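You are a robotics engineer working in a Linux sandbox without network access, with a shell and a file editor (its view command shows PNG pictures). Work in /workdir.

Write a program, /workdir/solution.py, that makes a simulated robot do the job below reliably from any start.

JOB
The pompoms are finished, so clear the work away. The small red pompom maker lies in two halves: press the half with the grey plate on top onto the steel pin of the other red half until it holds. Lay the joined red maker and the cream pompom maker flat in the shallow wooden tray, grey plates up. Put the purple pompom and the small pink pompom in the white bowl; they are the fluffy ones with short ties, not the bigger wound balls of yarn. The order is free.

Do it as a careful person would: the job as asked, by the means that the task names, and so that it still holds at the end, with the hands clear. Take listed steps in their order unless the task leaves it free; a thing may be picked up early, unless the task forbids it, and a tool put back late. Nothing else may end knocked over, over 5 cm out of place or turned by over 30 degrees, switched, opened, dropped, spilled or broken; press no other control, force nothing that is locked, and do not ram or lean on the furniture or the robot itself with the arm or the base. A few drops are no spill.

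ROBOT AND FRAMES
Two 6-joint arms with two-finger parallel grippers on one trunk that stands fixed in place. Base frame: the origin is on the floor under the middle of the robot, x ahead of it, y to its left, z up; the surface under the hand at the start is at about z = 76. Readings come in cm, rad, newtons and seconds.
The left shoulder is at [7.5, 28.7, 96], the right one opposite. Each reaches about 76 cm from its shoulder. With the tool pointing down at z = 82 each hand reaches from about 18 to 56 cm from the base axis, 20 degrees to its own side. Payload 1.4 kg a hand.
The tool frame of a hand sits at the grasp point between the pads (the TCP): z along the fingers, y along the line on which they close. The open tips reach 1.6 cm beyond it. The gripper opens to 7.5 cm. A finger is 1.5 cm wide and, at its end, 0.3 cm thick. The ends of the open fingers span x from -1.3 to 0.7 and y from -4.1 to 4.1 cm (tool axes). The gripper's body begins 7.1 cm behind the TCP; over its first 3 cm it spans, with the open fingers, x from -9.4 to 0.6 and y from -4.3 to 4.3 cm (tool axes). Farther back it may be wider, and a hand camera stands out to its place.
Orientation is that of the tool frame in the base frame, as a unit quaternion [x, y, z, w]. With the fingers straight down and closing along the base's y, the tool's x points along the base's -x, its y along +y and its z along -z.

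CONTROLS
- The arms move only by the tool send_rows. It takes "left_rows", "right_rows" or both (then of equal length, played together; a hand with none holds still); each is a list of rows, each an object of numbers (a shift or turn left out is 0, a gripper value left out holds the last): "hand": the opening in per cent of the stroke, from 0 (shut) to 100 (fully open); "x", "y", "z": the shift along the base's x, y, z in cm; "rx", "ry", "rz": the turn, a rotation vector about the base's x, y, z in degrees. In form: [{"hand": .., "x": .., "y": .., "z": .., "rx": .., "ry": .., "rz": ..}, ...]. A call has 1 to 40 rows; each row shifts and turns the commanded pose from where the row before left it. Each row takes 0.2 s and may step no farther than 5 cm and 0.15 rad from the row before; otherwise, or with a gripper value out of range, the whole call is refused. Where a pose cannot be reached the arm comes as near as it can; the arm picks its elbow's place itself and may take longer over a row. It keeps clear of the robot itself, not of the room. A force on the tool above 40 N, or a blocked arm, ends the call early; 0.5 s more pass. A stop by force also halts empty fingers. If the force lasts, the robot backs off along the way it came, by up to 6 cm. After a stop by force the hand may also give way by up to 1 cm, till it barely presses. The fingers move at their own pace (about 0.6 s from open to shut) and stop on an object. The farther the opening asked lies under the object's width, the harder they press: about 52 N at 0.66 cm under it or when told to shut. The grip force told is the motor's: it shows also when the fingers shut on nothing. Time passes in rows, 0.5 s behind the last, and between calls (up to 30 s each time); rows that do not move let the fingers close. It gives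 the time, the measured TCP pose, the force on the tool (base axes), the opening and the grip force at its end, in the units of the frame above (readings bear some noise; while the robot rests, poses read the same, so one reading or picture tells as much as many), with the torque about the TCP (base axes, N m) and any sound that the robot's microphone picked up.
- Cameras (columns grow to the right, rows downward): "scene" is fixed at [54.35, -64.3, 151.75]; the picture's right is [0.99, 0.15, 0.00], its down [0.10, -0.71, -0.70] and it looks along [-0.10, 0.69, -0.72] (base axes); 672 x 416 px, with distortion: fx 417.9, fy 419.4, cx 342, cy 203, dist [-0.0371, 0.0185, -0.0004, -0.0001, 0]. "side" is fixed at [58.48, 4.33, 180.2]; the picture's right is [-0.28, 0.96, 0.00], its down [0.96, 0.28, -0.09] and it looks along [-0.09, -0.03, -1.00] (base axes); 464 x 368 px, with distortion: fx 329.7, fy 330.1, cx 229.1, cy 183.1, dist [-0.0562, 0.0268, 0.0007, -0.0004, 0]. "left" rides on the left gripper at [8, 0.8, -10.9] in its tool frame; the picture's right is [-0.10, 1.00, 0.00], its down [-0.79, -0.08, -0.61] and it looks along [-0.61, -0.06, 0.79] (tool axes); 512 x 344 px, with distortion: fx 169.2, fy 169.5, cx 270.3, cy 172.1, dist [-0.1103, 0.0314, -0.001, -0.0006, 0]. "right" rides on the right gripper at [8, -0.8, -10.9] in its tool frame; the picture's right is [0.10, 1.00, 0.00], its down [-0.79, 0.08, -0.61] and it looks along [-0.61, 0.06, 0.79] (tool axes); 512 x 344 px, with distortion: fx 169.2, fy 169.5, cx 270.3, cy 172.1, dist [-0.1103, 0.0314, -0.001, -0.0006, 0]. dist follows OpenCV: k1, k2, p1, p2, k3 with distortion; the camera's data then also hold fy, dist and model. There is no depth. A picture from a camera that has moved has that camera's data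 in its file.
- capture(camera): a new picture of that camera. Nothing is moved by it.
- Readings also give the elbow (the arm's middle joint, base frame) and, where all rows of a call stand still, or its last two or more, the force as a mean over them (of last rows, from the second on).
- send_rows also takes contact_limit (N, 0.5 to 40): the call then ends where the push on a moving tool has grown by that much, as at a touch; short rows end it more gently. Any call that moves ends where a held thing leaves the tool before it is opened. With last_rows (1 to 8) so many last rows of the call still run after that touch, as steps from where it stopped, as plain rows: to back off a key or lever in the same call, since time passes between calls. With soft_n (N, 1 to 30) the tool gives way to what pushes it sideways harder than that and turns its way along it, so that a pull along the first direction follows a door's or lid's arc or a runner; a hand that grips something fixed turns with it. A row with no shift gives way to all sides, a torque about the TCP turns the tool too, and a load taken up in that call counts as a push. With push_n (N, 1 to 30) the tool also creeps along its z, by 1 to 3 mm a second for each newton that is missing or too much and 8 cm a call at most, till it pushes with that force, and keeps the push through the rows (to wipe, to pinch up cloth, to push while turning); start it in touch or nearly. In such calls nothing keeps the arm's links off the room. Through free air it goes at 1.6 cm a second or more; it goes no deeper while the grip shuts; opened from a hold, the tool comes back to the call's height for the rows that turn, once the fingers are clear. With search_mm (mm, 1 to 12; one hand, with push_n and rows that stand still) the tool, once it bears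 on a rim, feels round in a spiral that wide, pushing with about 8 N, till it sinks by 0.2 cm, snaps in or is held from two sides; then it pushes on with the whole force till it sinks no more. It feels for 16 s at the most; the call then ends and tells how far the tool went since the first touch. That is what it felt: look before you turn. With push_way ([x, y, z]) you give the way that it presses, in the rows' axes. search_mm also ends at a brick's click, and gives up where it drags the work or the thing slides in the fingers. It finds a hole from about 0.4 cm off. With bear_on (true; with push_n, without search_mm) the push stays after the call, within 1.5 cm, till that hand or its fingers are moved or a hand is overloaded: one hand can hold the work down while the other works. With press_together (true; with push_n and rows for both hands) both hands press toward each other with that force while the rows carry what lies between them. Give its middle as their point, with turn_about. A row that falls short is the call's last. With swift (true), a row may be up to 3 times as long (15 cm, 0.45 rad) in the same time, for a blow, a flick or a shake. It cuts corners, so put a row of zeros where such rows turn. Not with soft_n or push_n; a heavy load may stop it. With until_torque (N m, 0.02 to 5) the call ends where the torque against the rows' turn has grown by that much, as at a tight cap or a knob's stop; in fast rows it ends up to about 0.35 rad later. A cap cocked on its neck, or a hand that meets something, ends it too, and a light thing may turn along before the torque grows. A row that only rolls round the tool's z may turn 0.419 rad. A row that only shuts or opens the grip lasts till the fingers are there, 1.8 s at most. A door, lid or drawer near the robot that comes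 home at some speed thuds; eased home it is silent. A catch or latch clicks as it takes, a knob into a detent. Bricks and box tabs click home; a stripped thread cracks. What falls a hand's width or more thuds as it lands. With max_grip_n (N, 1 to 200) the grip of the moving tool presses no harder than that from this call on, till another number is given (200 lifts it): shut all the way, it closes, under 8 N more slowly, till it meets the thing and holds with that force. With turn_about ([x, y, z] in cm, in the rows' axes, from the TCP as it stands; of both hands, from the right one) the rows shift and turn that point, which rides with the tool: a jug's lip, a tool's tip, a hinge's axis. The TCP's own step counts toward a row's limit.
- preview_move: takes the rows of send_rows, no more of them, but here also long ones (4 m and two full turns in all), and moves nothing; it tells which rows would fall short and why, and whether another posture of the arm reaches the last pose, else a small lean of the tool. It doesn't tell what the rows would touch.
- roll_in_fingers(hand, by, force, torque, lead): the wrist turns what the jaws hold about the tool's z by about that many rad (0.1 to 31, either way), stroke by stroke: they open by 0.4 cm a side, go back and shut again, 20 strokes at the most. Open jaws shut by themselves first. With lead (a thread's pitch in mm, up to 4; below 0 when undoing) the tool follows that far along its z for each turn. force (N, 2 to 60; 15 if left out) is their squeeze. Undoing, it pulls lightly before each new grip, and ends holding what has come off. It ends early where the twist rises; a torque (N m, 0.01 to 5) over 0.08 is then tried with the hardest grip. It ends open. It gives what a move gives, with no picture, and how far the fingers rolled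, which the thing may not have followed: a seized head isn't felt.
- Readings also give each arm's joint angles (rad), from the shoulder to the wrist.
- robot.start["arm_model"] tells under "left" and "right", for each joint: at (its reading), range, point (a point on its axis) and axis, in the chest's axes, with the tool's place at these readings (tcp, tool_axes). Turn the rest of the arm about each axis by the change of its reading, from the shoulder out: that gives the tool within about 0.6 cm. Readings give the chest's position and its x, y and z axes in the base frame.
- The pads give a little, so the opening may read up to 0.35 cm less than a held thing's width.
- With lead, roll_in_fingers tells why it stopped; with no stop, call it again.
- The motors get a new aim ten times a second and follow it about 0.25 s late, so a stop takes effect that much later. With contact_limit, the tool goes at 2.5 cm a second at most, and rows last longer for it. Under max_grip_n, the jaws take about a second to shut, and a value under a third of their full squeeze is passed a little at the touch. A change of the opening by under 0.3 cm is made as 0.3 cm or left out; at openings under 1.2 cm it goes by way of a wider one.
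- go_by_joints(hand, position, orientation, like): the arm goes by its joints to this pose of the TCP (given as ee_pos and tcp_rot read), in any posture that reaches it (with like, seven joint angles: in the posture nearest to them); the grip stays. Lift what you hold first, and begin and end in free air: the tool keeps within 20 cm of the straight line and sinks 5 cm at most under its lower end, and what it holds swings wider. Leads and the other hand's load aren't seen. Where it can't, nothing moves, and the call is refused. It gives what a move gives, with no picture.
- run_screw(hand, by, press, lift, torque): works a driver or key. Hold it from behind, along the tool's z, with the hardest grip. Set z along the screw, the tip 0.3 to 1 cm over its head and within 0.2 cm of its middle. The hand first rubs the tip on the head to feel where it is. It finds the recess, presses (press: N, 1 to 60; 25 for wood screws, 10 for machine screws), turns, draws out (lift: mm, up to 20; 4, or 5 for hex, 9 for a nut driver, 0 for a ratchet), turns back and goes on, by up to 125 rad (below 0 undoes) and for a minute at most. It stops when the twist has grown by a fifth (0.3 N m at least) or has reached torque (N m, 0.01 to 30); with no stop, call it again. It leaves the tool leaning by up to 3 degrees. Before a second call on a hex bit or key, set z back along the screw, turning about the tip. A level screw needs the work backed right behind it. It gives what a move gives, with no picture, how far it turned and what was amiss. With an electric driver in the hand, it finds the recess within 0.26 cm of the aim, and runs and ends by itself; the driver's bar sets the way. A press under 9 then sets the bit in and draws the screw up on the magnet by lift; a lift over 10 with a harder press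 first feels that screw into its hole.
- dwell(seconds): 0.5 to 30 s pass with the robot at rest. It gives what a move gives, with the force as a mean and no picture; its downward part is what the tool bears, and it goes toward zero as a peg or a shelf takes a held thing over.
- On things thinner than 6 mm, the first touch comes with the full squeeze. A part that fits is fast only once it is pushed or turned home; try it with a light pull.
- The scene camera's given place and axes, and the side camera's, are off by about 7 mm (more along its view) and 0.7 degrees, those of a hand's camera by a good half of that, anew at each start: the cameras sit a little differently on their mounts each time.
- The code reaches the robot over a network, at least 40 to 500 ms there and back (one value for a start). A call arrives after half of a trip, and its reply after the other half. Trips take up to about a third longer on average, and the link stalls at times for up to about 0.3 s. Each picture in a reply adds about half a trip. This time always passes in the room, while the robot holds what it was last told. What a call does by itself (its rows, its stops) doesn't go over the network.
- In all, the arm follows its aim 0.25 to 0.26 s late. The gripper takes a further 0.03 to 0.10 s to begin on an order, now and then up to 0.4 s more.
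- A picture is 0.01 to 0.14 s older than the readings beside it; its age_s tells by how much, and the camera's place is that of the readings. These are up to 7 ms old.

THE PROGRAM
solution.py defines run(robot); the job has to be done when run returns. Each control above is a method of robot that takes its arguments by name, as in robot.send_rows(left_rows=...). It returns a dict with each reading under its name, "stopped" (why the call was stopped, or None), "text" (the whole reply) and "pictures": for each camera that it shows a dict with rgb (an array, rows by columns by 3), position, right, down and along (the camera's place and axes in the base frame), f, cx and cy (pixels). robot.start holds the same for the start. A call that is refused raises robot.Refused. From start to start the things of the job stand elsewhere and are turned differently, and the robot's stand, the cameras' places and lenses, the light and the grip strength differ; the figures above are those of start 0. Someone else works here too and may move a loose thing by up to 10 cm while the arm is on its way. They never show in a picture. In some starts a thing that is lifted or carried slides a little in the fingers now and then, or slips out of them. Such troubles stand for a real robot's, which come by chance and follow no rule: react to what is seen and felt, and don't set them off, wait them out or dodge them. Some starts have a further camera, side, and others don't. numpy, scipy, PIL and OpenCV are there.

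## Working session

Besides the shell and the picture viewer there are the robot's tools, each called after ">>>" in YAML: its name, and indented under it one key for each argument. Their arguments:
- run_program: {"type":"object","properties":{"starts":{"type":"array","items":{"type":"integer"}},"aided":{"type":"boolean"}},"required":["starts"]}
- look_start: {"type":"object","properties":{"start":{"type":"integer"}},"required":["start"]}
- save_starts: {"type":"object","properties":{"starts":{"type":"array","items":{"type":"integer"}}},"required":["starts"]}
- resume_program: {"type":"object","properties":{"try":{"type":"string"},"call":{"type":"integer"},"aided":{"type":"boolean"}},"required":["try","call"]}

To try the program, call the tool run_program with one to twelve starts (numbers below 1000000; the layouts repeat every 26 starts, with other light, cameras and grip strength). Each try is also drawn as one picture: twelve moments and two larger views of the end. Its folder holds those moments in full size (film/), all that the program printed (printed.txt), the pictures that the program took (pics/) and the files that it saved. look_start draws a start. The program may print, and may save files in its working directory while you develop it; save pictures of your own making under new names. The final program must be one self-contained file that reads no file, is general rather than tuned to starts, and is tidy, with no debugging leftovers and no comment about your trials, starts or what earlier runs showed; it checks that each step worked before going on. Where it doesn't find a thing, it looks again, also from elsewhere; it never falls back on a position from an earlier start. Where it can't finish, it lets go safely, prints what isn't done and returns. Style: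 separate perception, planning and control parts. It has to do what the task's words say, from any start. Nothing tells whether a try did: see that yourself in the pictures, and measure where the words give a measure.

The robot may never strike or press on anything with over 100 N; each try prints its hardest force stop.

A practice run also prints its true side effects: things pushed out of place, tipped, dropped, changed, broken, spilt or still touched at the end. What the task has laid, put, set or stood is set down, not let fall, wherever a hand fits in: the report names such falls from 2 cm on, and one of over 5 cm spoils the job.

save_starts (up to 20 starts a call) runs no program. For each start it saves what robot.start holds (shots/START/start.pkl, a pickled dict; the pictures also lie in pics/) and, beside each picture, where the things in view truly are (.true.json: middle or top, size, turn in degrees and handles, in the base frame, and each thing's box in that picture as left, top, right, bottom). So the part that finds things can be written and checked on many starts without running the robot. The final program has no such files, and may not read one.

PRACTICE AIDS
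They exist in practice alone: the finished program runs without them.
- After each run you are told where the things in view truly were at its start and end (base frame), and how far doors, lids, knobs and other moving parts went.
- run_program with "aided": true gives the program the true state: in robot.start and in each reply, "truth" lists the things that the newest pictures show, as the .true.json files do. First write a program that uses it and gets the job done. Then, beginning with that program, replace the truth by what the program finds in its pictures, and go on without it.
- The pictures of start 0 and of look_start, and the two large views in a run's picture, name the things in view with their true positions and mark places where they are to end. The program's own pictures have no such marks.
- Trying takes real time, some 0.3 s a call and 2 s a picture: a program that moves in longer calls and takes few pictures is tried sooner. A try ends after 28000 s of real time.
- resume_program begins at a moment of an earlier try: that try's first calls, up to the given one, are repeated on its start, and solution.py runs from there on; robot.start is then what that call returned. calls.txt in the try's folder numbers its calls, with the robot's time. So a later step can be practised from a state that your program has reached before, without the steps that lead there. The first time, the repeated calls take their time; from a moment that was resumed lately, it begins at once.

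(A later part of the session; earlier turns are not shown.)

```bash
cd /workdir && cat src/e_control.py src/f_job.py
```

```text
# ========================================================================================================= control

class Setback(Exception):
    """A step has not worked out, so the job has to look again and try anew."""


class OutOfReach(Setback):
    """The arm has not got as far as it was told to."""


def steps_between(start, goal, stride):
    shift, turn = goal.pos - start.pos, rotation_vector(goal.rot @ start.rot.T)
    count = 1 + int(max(length(shift) / stride, length(turn) / 0.13))
    return [start.turned(rotation(turn * step / count)).shifted(shift * step / count) for step in range(1, count + 1)]


def row_between(start, goal):
    step = np.r_[goal.pos - start.pos, np.degrees(rotation_vector(goal.rot @ start.rot.T))]
    return dict(zip(("x", "y", "z", "rx", "ry", "rz"), step.tolist()))


class Arm:
    """One arm. Its joints are soft, so it is steered by its readings; its camera shows how far these are tilted.

    The aim is the commanded pose as the robot has it. Pose and command are turned by the skew that the camera shows.
    """

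    def __init__(self, robot, side):
        self.robot, self.side = robot, side
        self.reach = Reach(robot.start, side)
        self.reading = robot.start
        self.skew = np.eye(3)
        self.aim = self.pose
        picture = robot.start["pictures"].get(side) or self.picture()
        self.mount = find_mount(picture, self.pose, self.opening)
        self.wood = View(picture, self.pose @ self.mount, self.pose, self.opening).wood
        self.rest = self.reach.pose(24.0, 0.75 * np.sign(self.reach.base[1]), TABLE_Z + 22, 0.3)
        self.load, self.hold = None, None

    @property
    def pose(self):
        rot = Rotation.from_quat(self.reading[f"{self.side}_tcp_rot"]).as_matrix()
        return Pose(self.skew @ rot, np.array(self.reading[f"{self.side}_ee_pos"], float))

    @property
    def command(self):
        return self.aim.turned(self.skew)

    @property
    def lag(self):
        return self.pose.pos - self.aim.pos

    @property
    def opening(self):
        return self.reading[f"{self.side}_grip_width"]

    @property
    def force(self):
        return np.array(self.reading[f"{self.side}_contact_force"], float)

    @property
    def load_pose(self):
        return self.pose @ self.hold.inverse()

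    @property
    def forward(self):
        """The level direction in which the camera looks."""
        return np.cross(self.pose.rot[:, 1], UP)

    def picture(self):
        return self.robot.capture(camera=self.side)["pictures"][self.side]

    def look(self):
        return View(self.picture(), self.pose @ self.mount, self.pose, self.opening, self.wood)

    def level(self, turn):
        """Take the tool to be turned so much from where it was thought to be."""
        self.skew = turn @ self.skew

    def send(self, rows, **options):
        try:
            self.reading = self.robot.send_rows(**{f"{self.side}_rows": rows}, **options)
        except self.robot.Refused as refusal:
            raise Setback(f"a move of the {self.side} arm was refused: {refusal}") from refusal
        if self.reading["stopped"]:
            self.aim = self.pose.turned(self.skew.T)
            raise Setback(f"the {self.side} arm was stopped: {self.reading['stopped']}")
        if "out of reach" in self.reading["text"]:
            self.aim_anew()
            raise OutOfReach(f"the {self.side} arm has fallen short")

    def aim_anew(self):
        """After a row has fallen short, the commanded pose is not known. Set it to where the hand is."""
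        self.aim = self.pose.turned(self.skew.T)
        position, orientation, joints = (self.reading[f"{self.side}_{name}"]
                                         for name in ("ee_pos", "tcp_rot", "joint angles"))
        with suppress(self.robot.Refused):
            self.reading = self.robot.go_by_joints(hand=self.side, position=position, orientation=orientation,
                                                   like=joints)

    def follow(self, poses, stride):
        aims = [self.aim]
        for pose in poses:
            aims += steps_between(aims[-1], pose.turned(self.skew.T), stride)
        for first in range(0, len(aims) - 1, 40):
            part = aims[first:first + 41]
            self.send([row_between(*pair) for pair in zip(part, part[1:])])
            self.aim = part[-1]

    def nudge(self, shift, turn=(0.0, 0.0, 0.0)):
        self.follow([self.command.turned(rotation(turn)).shifted(shift)], stride=1.2)

    def relax(self):
        """Bring the command to where the hand is, so that it no longer presses on anything."""
        self.follow([self.pose], stride=1.2)

    def miss(self, target):
        return target.pos - self.pose.pos, rotation_vector(target.rot @ self.pose.rot.T)

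    def approach(self, target, tolerance=0.25, leeway=0.35):
        """Go to a pose close by in short steps, till the readings agree with it sideways and, by the leeway, in height."""
        for _ in range(9 + int(length(target.pos - self.pose.pos))):
            shift, turn = self.miss(target)
            shift[2] *= abs(shift[2]) > leeway
            if length(shift) < tolerance and length(turn) < 0.02:
                break
            self.nudge(shift * min(0.85, 2.0 / length(shift)), 0.8 * turn)
            if not -4.5 < self.lag[2] < 2.3 or length(self.lag[:2]) > 3.0:
                self.relax()
                raise Setback(f"the {self.side} arm does not follow")

    def rise(self, height):
        goal = self.pose.pos[2] + height
        for _ in range(3):
            if self.pose.pos[2] < goal - 0.3 and self.lag[2] > -3.0:
                shift = (goal - self.pose.pos[2] + max(self.lag[2] + 0.6, 0.0)) * UP
                self.nudge(shift + self.reach.draw_in(self.aim.shifted(shift)))

    def lower(self, target, step=0.3):
        """Sink to the target in short steps that hold the course; tell whether something bore the hand before that."""
        for _ in range(20 + int(2 * length(target.pos - self.pose.pos) / step)):
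            shift, turn = self.miss(target)
            if shift[2] > -0.05:
                return False
            if self.lag[2] > 1.6:
                break
            steering = 0.5 * (self.lag[2] < 0.9)
            down = np.clip(-shift[2], 0.15, step) + 0.4 * max(-self.lag[2], 0.0)
            self.nudge(np.r_[steering * shift[:2].clip(-0.4, 0.4), -down], steering * turn)
        return True

    def press_down(self, most):
        """Press harder step by step, on the spot, till something snaps or the force is reached; then ease off."""
        spot, snapped = self.pose, False
        with suppress(Setback):
            while not snapped and length(self.force) < most and self.lag[2] < 12:
                shift, turn = self.miss(spot)
                self.nudge(np.r_[0.7 * shift[:2], -0.5], 0.7 * turn)
                snapped = "snap" in self.reading["text"]
        self.relax()
        return snapped

    def travel(self, goal, world):
        """Swing over to the goal, clear of all things; with a load no higher than that takes."""
        self.skew = np.eye(3)
        points = hand_points(self.opening)
        if self.load:
            points = np.vstack([points, self.hold.inverse()(body_points(self.load))])
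        route = plan_route(self.reach, self.pose, goal, points, without(world, self.load), 2.3 if self.load else 4.0)
        self.follow(route, stride=2.2 if self.load else 4.0)

    def park(self, world):
        if apart(self.pose, self.rest) > 4:
            self.travel(self.rest, world)

    def open(self, width=FULL_OPENING):
        self.load, self.hold = None, None
        if self.opening < width - 0.2:
            self.send([{"hand": 100 * width / FULL_OPENING}], max_grip_n=200)

    def shut(self, force):
        self.send([{"hand": 0}, {"x": 0.0}, {"x": 0.0}], max_grip_n=force)


# ========================================================================================================= the job

MAKER_GRIP, POMPOM_GRIP, PRESS = 40.0, 8.0, 34.0
EMPTY_OPENING = 0.3
MOST_SETBACKS = 7


def is_near(pose, other):
    return length(pose.pos - other.pos) < 3.0 and length(rotation_vector(pose.rot @ other.rot.T)) < 0.3


class Job:
    def __init__(self, robot):
        self.robot = robot
        self.arms = {side: Arm(robot, side) for side in SIDES}
        self.reaches = {side: arm.reach for side, arm in self.arms.items()}
        self.cameras = [name for name in ("scene", "side") if name in robot.start["pictures"]]
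        self.scene = Scene([reach.base for reach in self.reaches.values()])
        self.world = self.scene.world
        self.setbacks = Counter()

    def use(self, side):
        """The arm of this side, with the other one out of its way."""
        for other in SIDES:
            if other != side:
                self.arms[other].park(self.world)
        return self.arms.get(side)

    # ---- looking

    def survey(self, needed):
        """Look over the table with the arms out of the way, and seek with the hands what is needed and does not show."""
        self.use(None)
        missing = self.scene.survey({name: self.robot.capture(camera=name)["pictures"][name] for name in self.cameras})
        for kind in needed:
            if kind in missing:
                self.seek(kind)

    def visit(self, place):
        side, tool = plan_look(self.reaches, self.world, place)
        arm = self.use(side)
        arm.travel(tool, self.world)
        return arm

    def seek(self, kind):
        """Look for a thing in its home, where it last was, and then all over the table."""
        if kind in HOMES and self.check(kind):
            return
        for place in ([self.world[kind].pos] if kind in self.world else []) + LOOKOUTS:
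            if self.scene.discover(self.visit(place).look(), kind):
                return
        if kind is not PIN_HALF:
            raise Setback(f"the {kind.name} is not to be seen")
        self.scene.place(PIN_HALF, self.world[PLATE_HALF])

    def watch(self, arm):
        """A picture from the hand, in which any load is checked, and the parts of it that the load hides."""
        view, kind = arm.look(), arm.load
        if not kind:
            return view, ()
        hold = find_hold(view, kind, arm.hold) if kind.form == "maker" else arm.hold
        if hold is None or arm.opening < EMPTY_OPENING:
            raise Setback(f"the {kind.name} is not in the hand")
        arm.hold = hold
        return view, cover(view, kind, arm.load_pose)

    def inspect(self, arm, kind):
        """Find the thing from close by, level the hand by it, and correct the places of its neighbours."""
        view, hidden = self.watch(arm)
        sighting = self.scene.sight(view, kind, hidden)
        if sighting is None:
            self.scene.doubt(kind)
            raise Setback(f"the {kind.name} is not where it was seen")
        self.scene.correct(kind, sighting.pose)
        if kind.form != "pompom":
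            view.level(sighting.turn)
            arm.level(sighting.turn)
        self.scene.sight_neighbours(view, (kind, arm.load), hidden)
        return view

    def check(self, *kinds):
        """Look down into the home of these things, and tell whether they all lie there as they should."""
        home = HOMES[kinds[0]]
        view = self.inspect(self.visit(self.world[home].pos), home)
        for kind in kinds:
            self.scene.take_stock(view, kind)
        return all(kind in self.scene.stowed for kind in kinds)

    # ---- taking and putting

    def hover_over(self, errand):
        """Bring a hand over the thing, planning anew after each close look till it is where the plan wants it."""
        kind, arm = errand.kind, None
        for _ in range(5):
            transfer = errand.plan(self.reaches, self.world, arm and arm.pose.shifted(-HOVER * UP))
            if transfer.side is None:
                break
            hover = (self.world[kind] @ transfer.hold).shifted(HOVER * UP)
            if arm is self.arms[transfer.side] and is_near(arm.pose, hover):
                return arm, transfer.hold
            arm = self.use(transfer.side)
            arm.open()
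            arm.travel(hover, self.world)
            self.inspect(arm, kind)
        raise Setback(f"there is no good way to take the {kind.name}")

    def take(self, errand):
        kind = errand.kind
        arm, hold = self.hover_over(errand)
        for height in (kind.height + 0.7, 1.4) if kind.form == "maker" else (kind.radius + 2.0, 2.0):
            expected = self.world[kind]
            arm.approach((expected @ hold).shifted(height * UP), leeway=0.5)
            self.inspect(arm, kind)
            if apart(self.world[kind], expected) > 1.8 or abs(wrap(self.world[kind].yaw - expected.yaw)) > 0.3:
                raise Setback(f"the {kind.name} has moved")
        grasp = self.world[kind] @ hold
        arm.approach(grasp.shifted((arm.pose.pos[2] - grasp.pos[2]) * UP), tolerance=0.2)
        if arm.lower(grasp):
            arm.relax()
        arm.shut(MAKER_GRIP if kind.form == "maker" else POMPOM_GRIP)
        if arm.opening < EMPTY_OPENING or kind.form == "maker" and abs(arm.opening - 2 * kind.radius) > 0.6:
            raise Setback(f"the fingers have missed the {kind.name}")
        arm.load, arm.hold = kind, self.world[kind].inverse() @ arm.pose
        arm.rise(2.3)
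        view, _ = self.watch(arm)
        if not shows_colour(view, kind, arm.load_pose):
            raise Setback(f"the {kind.name} has not come along")
        return arm

    def carry(self, arm, errand):
        """Bring the load over its berth, planning anew after each close look, and give the placement."""
        for visit in range(5):
            berths = errand.berths(self.world)
            placement = plan_placement(arm.reach, self.world, arm.load, arm.hold, berths, arm.pose if visit else None)
            if placement.tool is None:
                break
            top = self.world[berths.host](berths.host.height * UP)[2] if berths.host else TABLE_Z
            hover = placement.tool.shifted((top + 1.8 - placement.berth.pos[2]) * UP)
            if berths.host is PIN_HALF:
                hover = hover.shifted(3.5 * np.cross(hover.rot[:, 1], UP))
            if visit and is_near(arm.pose, hover):
                return placement
            arm.travel(hover, self.world)
            if berths.host:
                self.inspect(arm, berths.host)
            else:
                self.watch(arm)
        raise Setback(f"there is no good way to put the {arm.load.name} down")

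    def let_go(self, arm):
        kind, pose = arm.load, arm.load_pose
        self.scene.place(kind, Pose.flat(*(pose(kind.middle) - kind.middle), pose.yaw))
        arm.relax()
        arm.open(loose_opening(kind))
        arm.rise(HOVER)
        arm.open()

    def put(self, arm, errand):
        """Set the load down in its berth. A maker is lowered till it is borne, and not left on anything higher."""
        for _ in range(3):
            berth = self.carry(arm, errand)
            tool, hold = berth.tool, arm.hold
            above = tool.shifted((arm.pose.pos[2] - tool.pos[2]) * UP)
            arm.approach(above, tolerance=0.35)
            arm.lower(tool.shifted(1.5 * UP), step=0.8)
            if errand.kind.form == "maker":
                self.watch(arm)
                tool = tool @ hold.inverse() @ arm.hold
            arm.lower(tool.shifted(-1.5 * (errand.kind.form == "maker") * UP))
            if errand.taker or arm.pose.pos[2] < tool.pos[2] + (1.2 if errand.kind.form == "maker" else 2.5):
                return self.let_go(arm)
            arm.rise(above.pos[2] - arm.pose.pos[2])
        raise Setback(f"something is in the way of the {errand.kind.name}")

    # ---- joining

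    def measure_join(self, arm):
        """Where the held half is in the frame of the pin half beneath it; None if that does not show there."""
        view, _ = self.watch(arm)
        match = find_beneath(view, self.world[PIN_HALF], arm.load_pose)
        if match.score < 0.45:
            return None
        self.world[PIN_HALF] = match.pose
        return match.pose.inverse() @ arm.load_pose

    def over_pin(self, arm, height):
        """The tool pose that has the held half in line with the pin half, so high above it."""
        pin = self.world[PIN_HALF]
        yaw = np.pi * round(wrap(arm.load_pose.yaw - pin.yaw) / np.pi)
        return pin @ Pose.flat(0, 0, height, yaw) @ arm.hold

    def thread(self, arm):
        """Lower the held half on to the pin, and tell whether the pin has gone in."""
        arm.approach(self.over_pin(arm, PIN_TOP + 1.5), tolerance=0.2, leeway=0.5)
        arm.lower(self.over_pin(arm, PIN_TOP + 0.4))
        for _ in range(5):
            place = self.measure_join(arm)
            if place is None:
                return False
            if length(place.pos[:2]) < 0.12:
                break
            arm.approach(self.over_pin(arm, PIN_TOP + 0.4), tolerance=0.08, leeway=0.3)
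        arm.lower(self.over_pin(arm, JOINED_LIFT - 1.5), step=0.2)
        return (self.world[PIN_HALF].inverse() @ arm.load_pose).pos[2] < JOINED_LIFT + 0.2

    def holds_on(self, arm):
        """Move the lifted half aside, and tell whether the pin half has come along."""
        arm.approach(arm.pose.shifted(3.5 * arm.forward), tolerance=0.5, leeway=0.6)
        view, _ = self.watch(arm)
        return hangs_on(view, self.world[PIN_HALF], arm.load_pose)

    def join(self, arm, errand):
        """Press the held half on to the pin half till they stay together when lifted."""
        for attempts_left in range(4, -1, -1):
            if apart(arm.load_pose, self.world[PIN_HALF]) < 3.0 and self.holds_on(arm):
                break
            if not attempts_left:
                raise Setback("the halves will not join")
            self.carry(arm, errand)
            if self.thread(arm):
                arm.press_down(PRESS)
            arm.rise(2.5)
        arm.load, arm.hold = RED_MAKER, Pose.flat(0, 0, JOINED_LIFT) @ arm.hold
        self.scene.merge_halves(arm.load_pose)

    # ---- the whole

    def advance(self, kind):
        """Take one thing a step on: to its goal, or to where that can be reached from."""
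        self.survey([TRAY, PLATE_HALF, PIN_HALF] if kind is PLATE_HALF else [HOMES[kind], kind])
        if kind in self.scene.stowed or self.scene.seems_home(kind) and self.check(kind):
            return
        errand = choose_errand(self.reaches, self.world, kind, self.scene.bareness)
        if errand is None:
            self.scene.doubt(kind)
            raise Setback(f"the {kind.name} is out of reach")
        arm = self.take(errand)
        if errand.kind is PLATE_HALF and not errand.taker:
            self.join(arm, errand)
            errand = choose_onward(self.reaches, arm.side, self.world, RED_MAKER, arm.hold, self.scene.bareness)
        self.put(arm, errand)
        if not errand.taker and not self.check(errand.kind):
            raise Setback(f"the {errand.kind.name} does not lie in the {HOMES[errand.kind].name}")

    def recover(self, arm):
        """Set down what the hand still holds, and lift it clear."""
        with suppress(Setback):
            if arm.load:
                self.watch(arm)
                self.put(arm, Errand(arm.load, arm.reach, self.scene.bareness))
        with suppress(Setback):
            if arm.load and arm.opening > EMPTY_OPENING:
                arm.lower(arm.pose.shifted((TABLE_Z - 1.0 - arm.load_pose.pos[2]) * UP), step=0.6)
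            if arm.load:
                self.let_go(arm)
        with suppress(Setback):
            arm.relax()
            if arm.pose.pos[2] < TABLE_Z + HOVER:
                arm.open(min(FULL_OPENING, arm.opening + 2.0))
                arm.rise(HOVER)
            arm.open()

    def attempt(self, step, *arguments):
        try:
            step(*arguments)
        except Setback as setback:
            print(f"Looking again: {setback}.")
            for arm in self.arms.values():
                self.recover(arm)

    def review(self):
        """Look whether all that was put away still lies there."""
        self.survey([])
        for home in (TRAY, BOWL):
            if self.scene.contents(home):
                self.check(*self.scene.contents(home))

    def open_tasks(self):
        return [kind for kind in self.scene.loose if kind is not PIN_HALF and self.setbacks[kind] < MOST_SETBACKS]

    def work(self):
        while self.open_tasks():
            kind = self.open_tasks()[0]
            self.setbacks[kind] += 1
            self.attempt(self.advance, kind)
            if not self.open_tasks():
                self.attempt(self.review)
        self.attempt(self.use, None)

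    def report(self):
        for kind in self.scene.loose:
            if kind is PLATE_HALF:
                print("Not done: the red halves are not joined and not in the tray.")
            elif kind in HOMES:
                print(f"Not done: the {kind.name} is not in the {HOMES[kind].name}.")
        if not self.scene.loose:
            print("Done: both makers lie in the tray and both pompoms in the bowl.")


def run(robot):
    job = Job(robot)
    job.work()
    job.report()
```

```bash
cd /workdir && sed -n 1,330p src/c_perception.py
```

```text
# ====================================================================================================== perception

LEAST_SCORE = 0.3


def camera_pose(picture):
    left, _, right = np.linalg.svd(np.array([picture[axis] for axis in ("right", "down", "along")], float).T)
    return Pose(left @ right, np.array(picture["position"], float))


class View:
    """A picture with its camera. Colours are taken relative to the table's wood, which removes any colour cast."""

    def __init__(self, picture, camera, tool=None, opening=FULL_OPENING, wood=None):
        self.camera, self.tool = camera, tool
        self.tilt_doubt = 0.005 if tool is None else 0.05
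        self.lens = np.array([[picture["f"], 0, picture["cx"]], [0, picture.get("fy", picture["f"]), picture["cy"]],
                              [0, 0, 1.0]])
        self.distortion = np.array(picture.get("dist", np.zeros(5)), float)
        self.rgb = picture["rgb"]
        self.size = np.array(self.rgb.shape[1::-1])
        self.free = np.ones(self.rgb.shape[:2], np.uint8)
        if tool is not None:
            for solid in hand_solids(opening):
                cv2.fillConvexPoly(self.free, cv2.convexHull(self.project(tool(solid)).round().astype(np.int32)), 0)
            self.free = cv2.erode(self.free, np.ones((5, 5), np.uint8))
        self.wood = self._wood_colour(wood)
        red, green, blue = cv2.split((self.rgb / self.wood).astype(np.float32))
        brightness = (red + green + blue) / 3
        self.channels = np.dstack([brightness, red - green, blue - green, (green - blue) / (brightness + 0.15)])

    def level(self, turn):
        """Put the hand's tilt right, once something that lies flat has shown it."""
        self.camera, self.tool = self.camera.turned(turn, self.tool.pos), self.tool.turned(turn)
        self.tilt_doubt = 0.015

    def _wood_colour(self, known):
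        """The table's colour in this picture; what the camera has shown of it before keeps other things out."""
        pixels = np.mgrid[2:self.size[0]:5, 2:self.size[1]:5].reshape(2, -1).T
        colours = self.rgb[pixels[:, 1], pixels[:, 0]] + 1.0
        brightness = colours.mean(axis=1)
        hues = colours / brightness[:, None]
        wood = ((self.rays(pixels)[:, 2] < 0) & (self.free[pixels[:, 1], pixels[:, 0]] > 0)
                & (np.abs(self.on_plane(pixels, TABLE_Z)[:, :2] - [55, 0]) < [30, 50]).all(axis=1)
                & (colours[:, 0] > 1.1 * colours[:, 2]) & (colours.max(axis=1) < 245))
        if known is not None:
            wood &= length(hues - known / known.mean()) < 0.07
        if wood.sum() < 50:
            return colours.mean(axis=0) if known is None else known
        return np.median(hues[wood], axis=0) * np.median(brightness[wood])

    def project(self, points):
        local = (np.asarray(points, float) - self.camera.pos) @ self.camera.rot
        x, y = np.moveaxis(local[..., :2] / np.maximum(local[..., 2:], 1e-3), -1, 0).clip(-4, 4)
        k1, k2, p1, p2, k3 = self.distortion
        r2 = x * x + y * y
        gain = 1 + r2 * (k1 + r2 * (k2 + r2 * k3))
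        bent = np.stack([x * gain + 2 * p1 * x * y + p2 * (r2 + 2 * x * x),
                         y * gain + 2 * p2 * x * y + p1 * (r2 + 2 * y * y)], axis=-1)
        return bent * np.diag(self.lens)[:2] + self.lens[:2, 2]

    def rays(self, pixels):
        pixels = np.asarray(pixels, float)
        flat = cv2.undistortPointsIter(pixels.reshape(-1, 1, 2), self.lens, self.distortion, None, None, (3, 30, 1e-9))
        return (np.c_[flat[:, 0], np.ones(len(flat))] @ self.camera.rot.T).reshape(pixels.shape[:-1] + (3,))

    def on_plane(self, pixels, z):
        rays = self.rays(pixels)
        return self.camera.pos + rays * ((z - self.camera.pos[2]) / (rays[..., 2:] - 1e-9))

    def scale(self, point):
        """Pixels to the centimetre at this point."""
        return self.lens[0, 0] / max((point - self.camera.pos) @ self.camera.normal, 1.0)

    def shows(self, pixels):
        inside = ((pixels > 2) & (pixels < self.size - 3)).all(axis=-1)
        index = np.where(inside[..., None], pixels, 0).round().astype(int)
        return inside & (self.free[index[..., 1], index[..., 0]] > 0)

    def sample(self, pixels):
        grid = np.atleast_3d(pixels if pixels.ndim == 3 else pixels[None]).astype(np.float32)
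        values = cv2.remap(self.channels, grid, None, cv2.INTER_CUBIC, borderMode=cv2.BORDER_REPLICATE)
        return values.reshape(pixels.shape[:-1] + (-1,))


def ramp(value, zero, one):
    return np.clip((value - zero) / (one - zero), 0, 1)


def colour_share(channels, colour):
    """How clearly these channel values have the colour, from 0 to 1."""
    brightness = channels[..., 0]
    red, blue = np.moveaxis(channels[..., 1:3] / (np.abs(brightness[..., None]) + 0.15), -1, 0)
    if colour == "red":
        return ramp(red, 0.1, 0.3) * ramp(blue, -0.14, -0.06) * ramp(blue - 0.3 * red, 0.12, 0.04)
    if colour == "pink":
        return ramp(red, 0.15, 0.3) * ramp(blue - 0.3 * red, 0.06, 0.16) * ramp(blue, 0.9, 0.7)
    if colour == "purple":
        return ramp(blue - red, 0.4, 0.7) * ramp(red, -0.12, -0.02)
    if colour == "grey":
        return ramp(blue - red, 0.05, 0.17) * ramp(red, 0.02, -0.04) * ramp(blue, 0.5, 0.35)
    if colour == "pale":
        return ramp(brightness, 0.6, 0.9) * ramp(np.abs(red), 0.3, 0.2)
    if colour == "orange":
        return ramp(red, 0.15, 0.3) * ramp(blue, 0.0, -0.1)
    return ramp(np.hypot(red, blue), 0.12, 0.07)


class Hull:
    """The outline of one convex piece in a picture."""

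    def __init__(self, view, points):
        pixels = view.project(points)
        corners = cv2.convexHull(pixels.astype(np.float32), returnPoints=False).ravel()
        steps = np.roll(pixels[corners], -1, axis=0) - pixels[corners]
        self.corners = points[corners]
        self.lengths = length(steps) + 1e-9
        self.normals = steps[:, ::-1] * [1, -1] / self.lengths[:, None]
        self.offsets = (self.normals * pixels[corners]).sum(axis=1)

    def distance(self, pixels):
        return (pixels @ self.normals.T - self.offsets).max(axis=1)

    def samples(self, spacing):
        ends = np.r_[0, np.cumsum(self.lengths)]
        count = int(np.clip(ends[-1] / spacing, 4, 300))
        places = (np.arange(count) + 0.5) * ends[-1] / count
        side = np.searchsorted(ends, places) - 1
        share = ((places - ends[side]) / self.lengths[side])[:, None]
        return self.corners[side] * (1 - share) + np.roll(self.corners, -1, axis=0)[side] * share, self.normals[side]


@dataclass
class Outline:
    """Points on the visible edges of a thing, with their outward normals in the picture and their kind of edge."""
    points: np.ndarray
    pixels: np.ndarray
    normals: np.ndarray
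    edges: np.ndarray
    seen_share: float


def trace_pieces(view, pieces, pose, spacing):
    hulls = [Hull(view, pose(piece.points)) for piece in pieces]
    gap = min(1.5, 0.15 * view.scale(pose.pos))
    parts = []
    for piece, hull in zip(pieces, hulls):
        points, normals = hull.samples(spacing)
        pixels = view.project(points)
        edges = np.tile(np.array(piece.edge, float), (len(points), 1))
        keep, lower = np.ones(len(points), bool), np.full(len(points), np.inf)
        for other, other_hull in zip(pieces, hulls):
            if other is piece or MARK in (piece.layer, other.layer):
                continue
            if other.layer >= piece.layer:
                keep &= other_hull.distance(pixels) > (gap / 2 if other.layer == piece.layer else 1.3 * gap)
            else:
                lower = np.minimum(lower, other_hull.distance(pixels))
        if piece.edge_on_lower:
            edges[lower < 0] = piece.edge_on_lower
        keep &= np.abs(lower) > gap
        parts.append((points[keep], pixels[keep], normals[keep], edges[keep]))
    return [np.vstack(column) for column in zip(*parts)]


def trace_strips(view, strips, pose):
    points = pose(strips.points)
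    pixels = view.project(points)
    runs = view.project(pose(strips.points + 0.05 * strips.runs)) - pixels
    normals = runs[:, ::-1] * [1, -1] / (length(runs)[:, None] + 1e-9)
    widths = ((pixels - view.project(pose(strips.across))) * normals).sum(axis=1)
    facing = ((view.camera.pos - points) * (strips.facings @ pose.rot.T)).sum(axis=1) > 0
    keep = facing & (np.abs(widths) > np.where(strips.facings[:, 2] > 0, 1.5, 4.0))
    return points[keep], pixels[keep], (normals * np.sign(widths)[:, None])[keep], strips.edges[keep]


def trace(view, shape, pose, hidden_by=(), spacing=1.5):
    points, pixels, normals, edges = (trace_strips(view, shape, pose) if isinstance(shape, Strips)
                                      else trace_pieces(view, shape, pose, spacing))
    seen = view.shows(pixels) & ((points - view.camera.pos) @ view.camera.normal > 1)
    for hull in hidden_by:
        seen &= hull.distance(pixels) > 2.5
    return Outline(points[seen], pixels[seen], normals[seen], edges[seen], seen.mean() if len(seen) else 0.0)


def find_edges(view, outline, reach, blur):
    """For each outline point, how far along its normal the best edge lies (pixels) and how clear it is (0 to 1)."""
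    span = max(1, round(2 * blur))
    steps = np.arange(-reach - 1 - span / 2, reach + 1.01 + span / 2, 0.5)
    values = view.sample(outline.pixels[:, None] + steps[:, None] * outline.normals[:, None])
    profile = np.einsum("nsc,nc->ns", values, outline.edges)
    drop, steps = profile[:, :-2 * span] - profile[:, 2 * span:], steps[span:-span]
    best = 2 + np.argmax((drop * np.exp(-0.5 * (steps / reach) ** 2))[:, 2:-2], axis=1)
    around = np.take_along_axis(drop, best[:, None] + np.arange(-2, 3), axis=1)
    weights = np.maximum(around - 0.35 * around[:, 2:3], 0) + 1e-9
    return steps[best] + weights @ np.linspace(-1, 1, 5) / weights.sum(axis=1), around[:, 2].clip(0, 1)


@dataclass
class Match:
    """How well an outline lies on the picture's edges, on the whole and in its weakest fifth."""
    pose: Pose
    score: float = 0.0
    weakest: float = 0.0
    seen_share: float = 0.0


def fit_outline(view, shape, pose, prior, reaches, hidden_by=(), roughness=0.12):
    """Move the pose till the outline lies on the picture's edges. prior(pose) gives further errors, in deviations."""
    slack = max(0.8, roughness * min(view.scale(pose.pos), 15.0))
    for reach in reaches:
        outline = trace(view, shape, pose, hidden_by)
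        if len(outline.points) < 12:
            return Match(pose)
        offsets, clarity = find_edges(view, outline, reach, slack / 3)
        targets = outline.pixels + offsets[:, None] * outline.normals
        local = pose.inverse()(outline.points)
        deviation = max(0.3, reach / 4)

        def errors(step, base):
            moved = base.turned(rotation(step[:3])).shifted(step[3:])
            return np.r_[((view.project(moved(local)) - targets) * outline.normals).sum(axis=1), prior(moved)]

        for _ in range(3):
            now = errors(np.zeros(6), pose)
            slopes = np.array([(errors(1e-4 * axis, pose) - now) / 1e-4 for axis in np.eye(6)]).T
            weights = np.ones(len(now))
            weights[:len(local)] = clarity / (1 + (now[:len(local)] / (1.5 * deviation)) ** 2) / (4 * deviation ** 2)
            step = -np.linalg.solve(slopes.T @ (weights[:, None] * slopes) + 1e-3 * np.eye(6), slopes.T @ (weights * now))
            pose = pose.turned(rotation(step[:3])).shifted(step[3:])
    outline = trace(view, shape, pose, hidden_by)
    if len(outline.points) < 12:
        return Match(pose)
    offsets, clarity = find_edges(view, outline, max(2.0, slack), slack / 3)
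    hits = (clarity * np.exp(-0.5 * (offsets / slack) ** 2))[np.argsort(heading(outline.points - pose.pos))]
    fifths = np.convolve(np.tile(hits, 2), np.ones(len(hits) // 5), "valid") / (len(hits) // 5)
    return Match(pose, float(hits.mean()), float(fifths.min()), outline.seen_share)


def find_mount(picture, tool, opening):
    """Where a hand's camera really sits in the tool's frame, told by the outline of the fingers."""
    view = View(picture, camera_pose(picture))
    fingers = [Piece(solid, 0, SHADED_EDGE) for solid in finger_solids(opening, FINGER_SECTIONS[:4])]
    match = fit_outline(view, fingers, tool, near_prior(tool, 0.002, 0.4), (10, 10, 7, 4, 3, 2, 2))
    return (match.pose if match.score > 0.2 else tool).inverse() @ view.camera


def near_prior(expected, turn, shift):
    return lambda pose: np.r_[rotation_vector(expected.rot.T @ pose.rot) / turn,
                              expected.rot.T @ (pose.pos - expected.pos) / shift]


def align_roughly(view, kind, pose, span, yaws, hidden_by=()):
    """Try shifts of up to span (cm) at each yaw, and give the pose whose outline has the most contrast."""
    middle = pose.pos + kind.height / 2 * UP
    scale = view.scale(middle)
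    step = max(1.0, 0.17 * scale)
    count = int(min(span * scale / step, 9)) + 1
    shifts = step * np.mgrid[-count:count + 1, -count:count + 1].reshape(2, -1).T
    best_contrast, best = -np.inf, pose
    for yaw in yaws:
        turned = Pose.flat(*pose.pos, yaw)
        outline = trace(view, kind.shape, turned, hidden_by, spacing=2 * step)
        if len(outline.points) < 8:
            continue
        pixels = outline.pixels + shifts[:, None]
        across = view.sample(pixels - step * outline.normals) - view.sample(pixels + step * outline.normals)
        contrast = np.einsum("snc,nc->sn", across, outline.edges).clip(-0.5, 2.0).mean(axis=1)
        if contrast.max() > best_contrast:
            place = view.on_plane(view.project(middle) + shifts[contrast.argmax()], middle[2])
            best_contrast, best = contrast.max(), turned.shifted(place - middle)
    return best


def resting_prior(view, start):
    """A thing rests on the table, as far as the camera's place is known. A hand's camera errs about the fingertips."""
    foot, doubt = (start.pos, 0.2) if view.tool is None else (np.r_[view.tool.pos[:2], TABLE_Z + 0.3], 0.5)
    return lambda pose: np.r_[pose.normal[:2] / view.tilt_doubt, pose.normal @ (pose.pos - foot) / doubt,
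                              wrap(pose.yaw - start.yaw) / 0.5, (pose.pos - start.pos) / 3.0]


@dataclass
class Sighting:
    """A thing found in a picture. The turn about the fingertips, which set it upright, is a hand's error of tilt."""
    pose: Pose
    score: float
    seen_share: float
    turn: np.ndarray


def share_at(view, pixels, colour, hidden_by=(), unseen=1.0):
    seen = view.shows(pixels)
    for hull in hidden_by:
        seen &= hull.distance(pixels) > 1
    return colour_share(view.sample(pixels[seen]), colour).mean() if seen.any() else unseen


def colour_fit(view, kind, pose, hidden_by=()):
    """Whether the thing's colours are where they belong and end where it ends, unlike those of a bigger thing."""
    fit = np.prod([ramp(share_at(view, view.project(pose(points)), colour, hidden_by), 0.15, 0.55)
                   for colour, points in kind.swatches])
    for colour in kind.confined:
        outline = trace(view, kind.shape, pose, hidden_by)
        beyond = outline.pixels + outline.normals * (0.4 * view.scale(pose.pos) + 0.8)
        fit *= ramp(share_at(view, beyond, colour, [*hidden_by, *cover(view, kind, pose)], 0.0), 0.6, 0.2)
    return fit


def match_resting(view, kind, guess, span, yaws, hidden_by=()):
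    fills_picture = kind in (TRAY, BOWL) and view.tool is not None
    if fills_picture:
        start, reaches = guess, (30, 24, 18, 12, 8, 5, 3, 2)
    else:
        start = align_roughly(view, kind, guess, span, yaws, hidden_by)
        wide = np.clip(0.55 * view.scale(start.pos), 2.5, 8.0)
        reaches = (wide, 0.75 * wide + 0.5, 0.4 * wide + 1.2, 2.0, 2.0)
    roughness = 0.3 if kind.form == "pompom" else 0.12
    match = fit_outline(view, kind.shape, start, resting_prior(view, start), reaches, hidden_by, roughness)
    raw = match.pose
    turn = uprighting(raw.normal)
    level = raw.turned(turn, None if view.tool is None else view.tool.pos)
    plausible = ramp(raw.tilt, 0.3, 0.18) * np.interp(level.pos[2] - TABLE_Z, [-1.8, -0.8, 2.3, 3.3], [0, 1, 1, 0])
    seen_enough = ramp(match.seen_share, *((0.3, 0.9) if view.tool is None else (0.12, 0.35)))
    score = match.score * colour_fit(view, kind, raw, hidden_by) * seen_enough * plausible
    if fills_picture:
        score *= np.interp(match.weakest, [0.0, 0.35], [0.4, 1.0])
    yaw = 0.0 if kind.half_length == 0 else guess.yaw + wrap(level.yaw - guess.yaw, np.pi)
    return Sighting(Pose.flat(*level.pos, yaw), float(score), match.seen_share, turn)
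```

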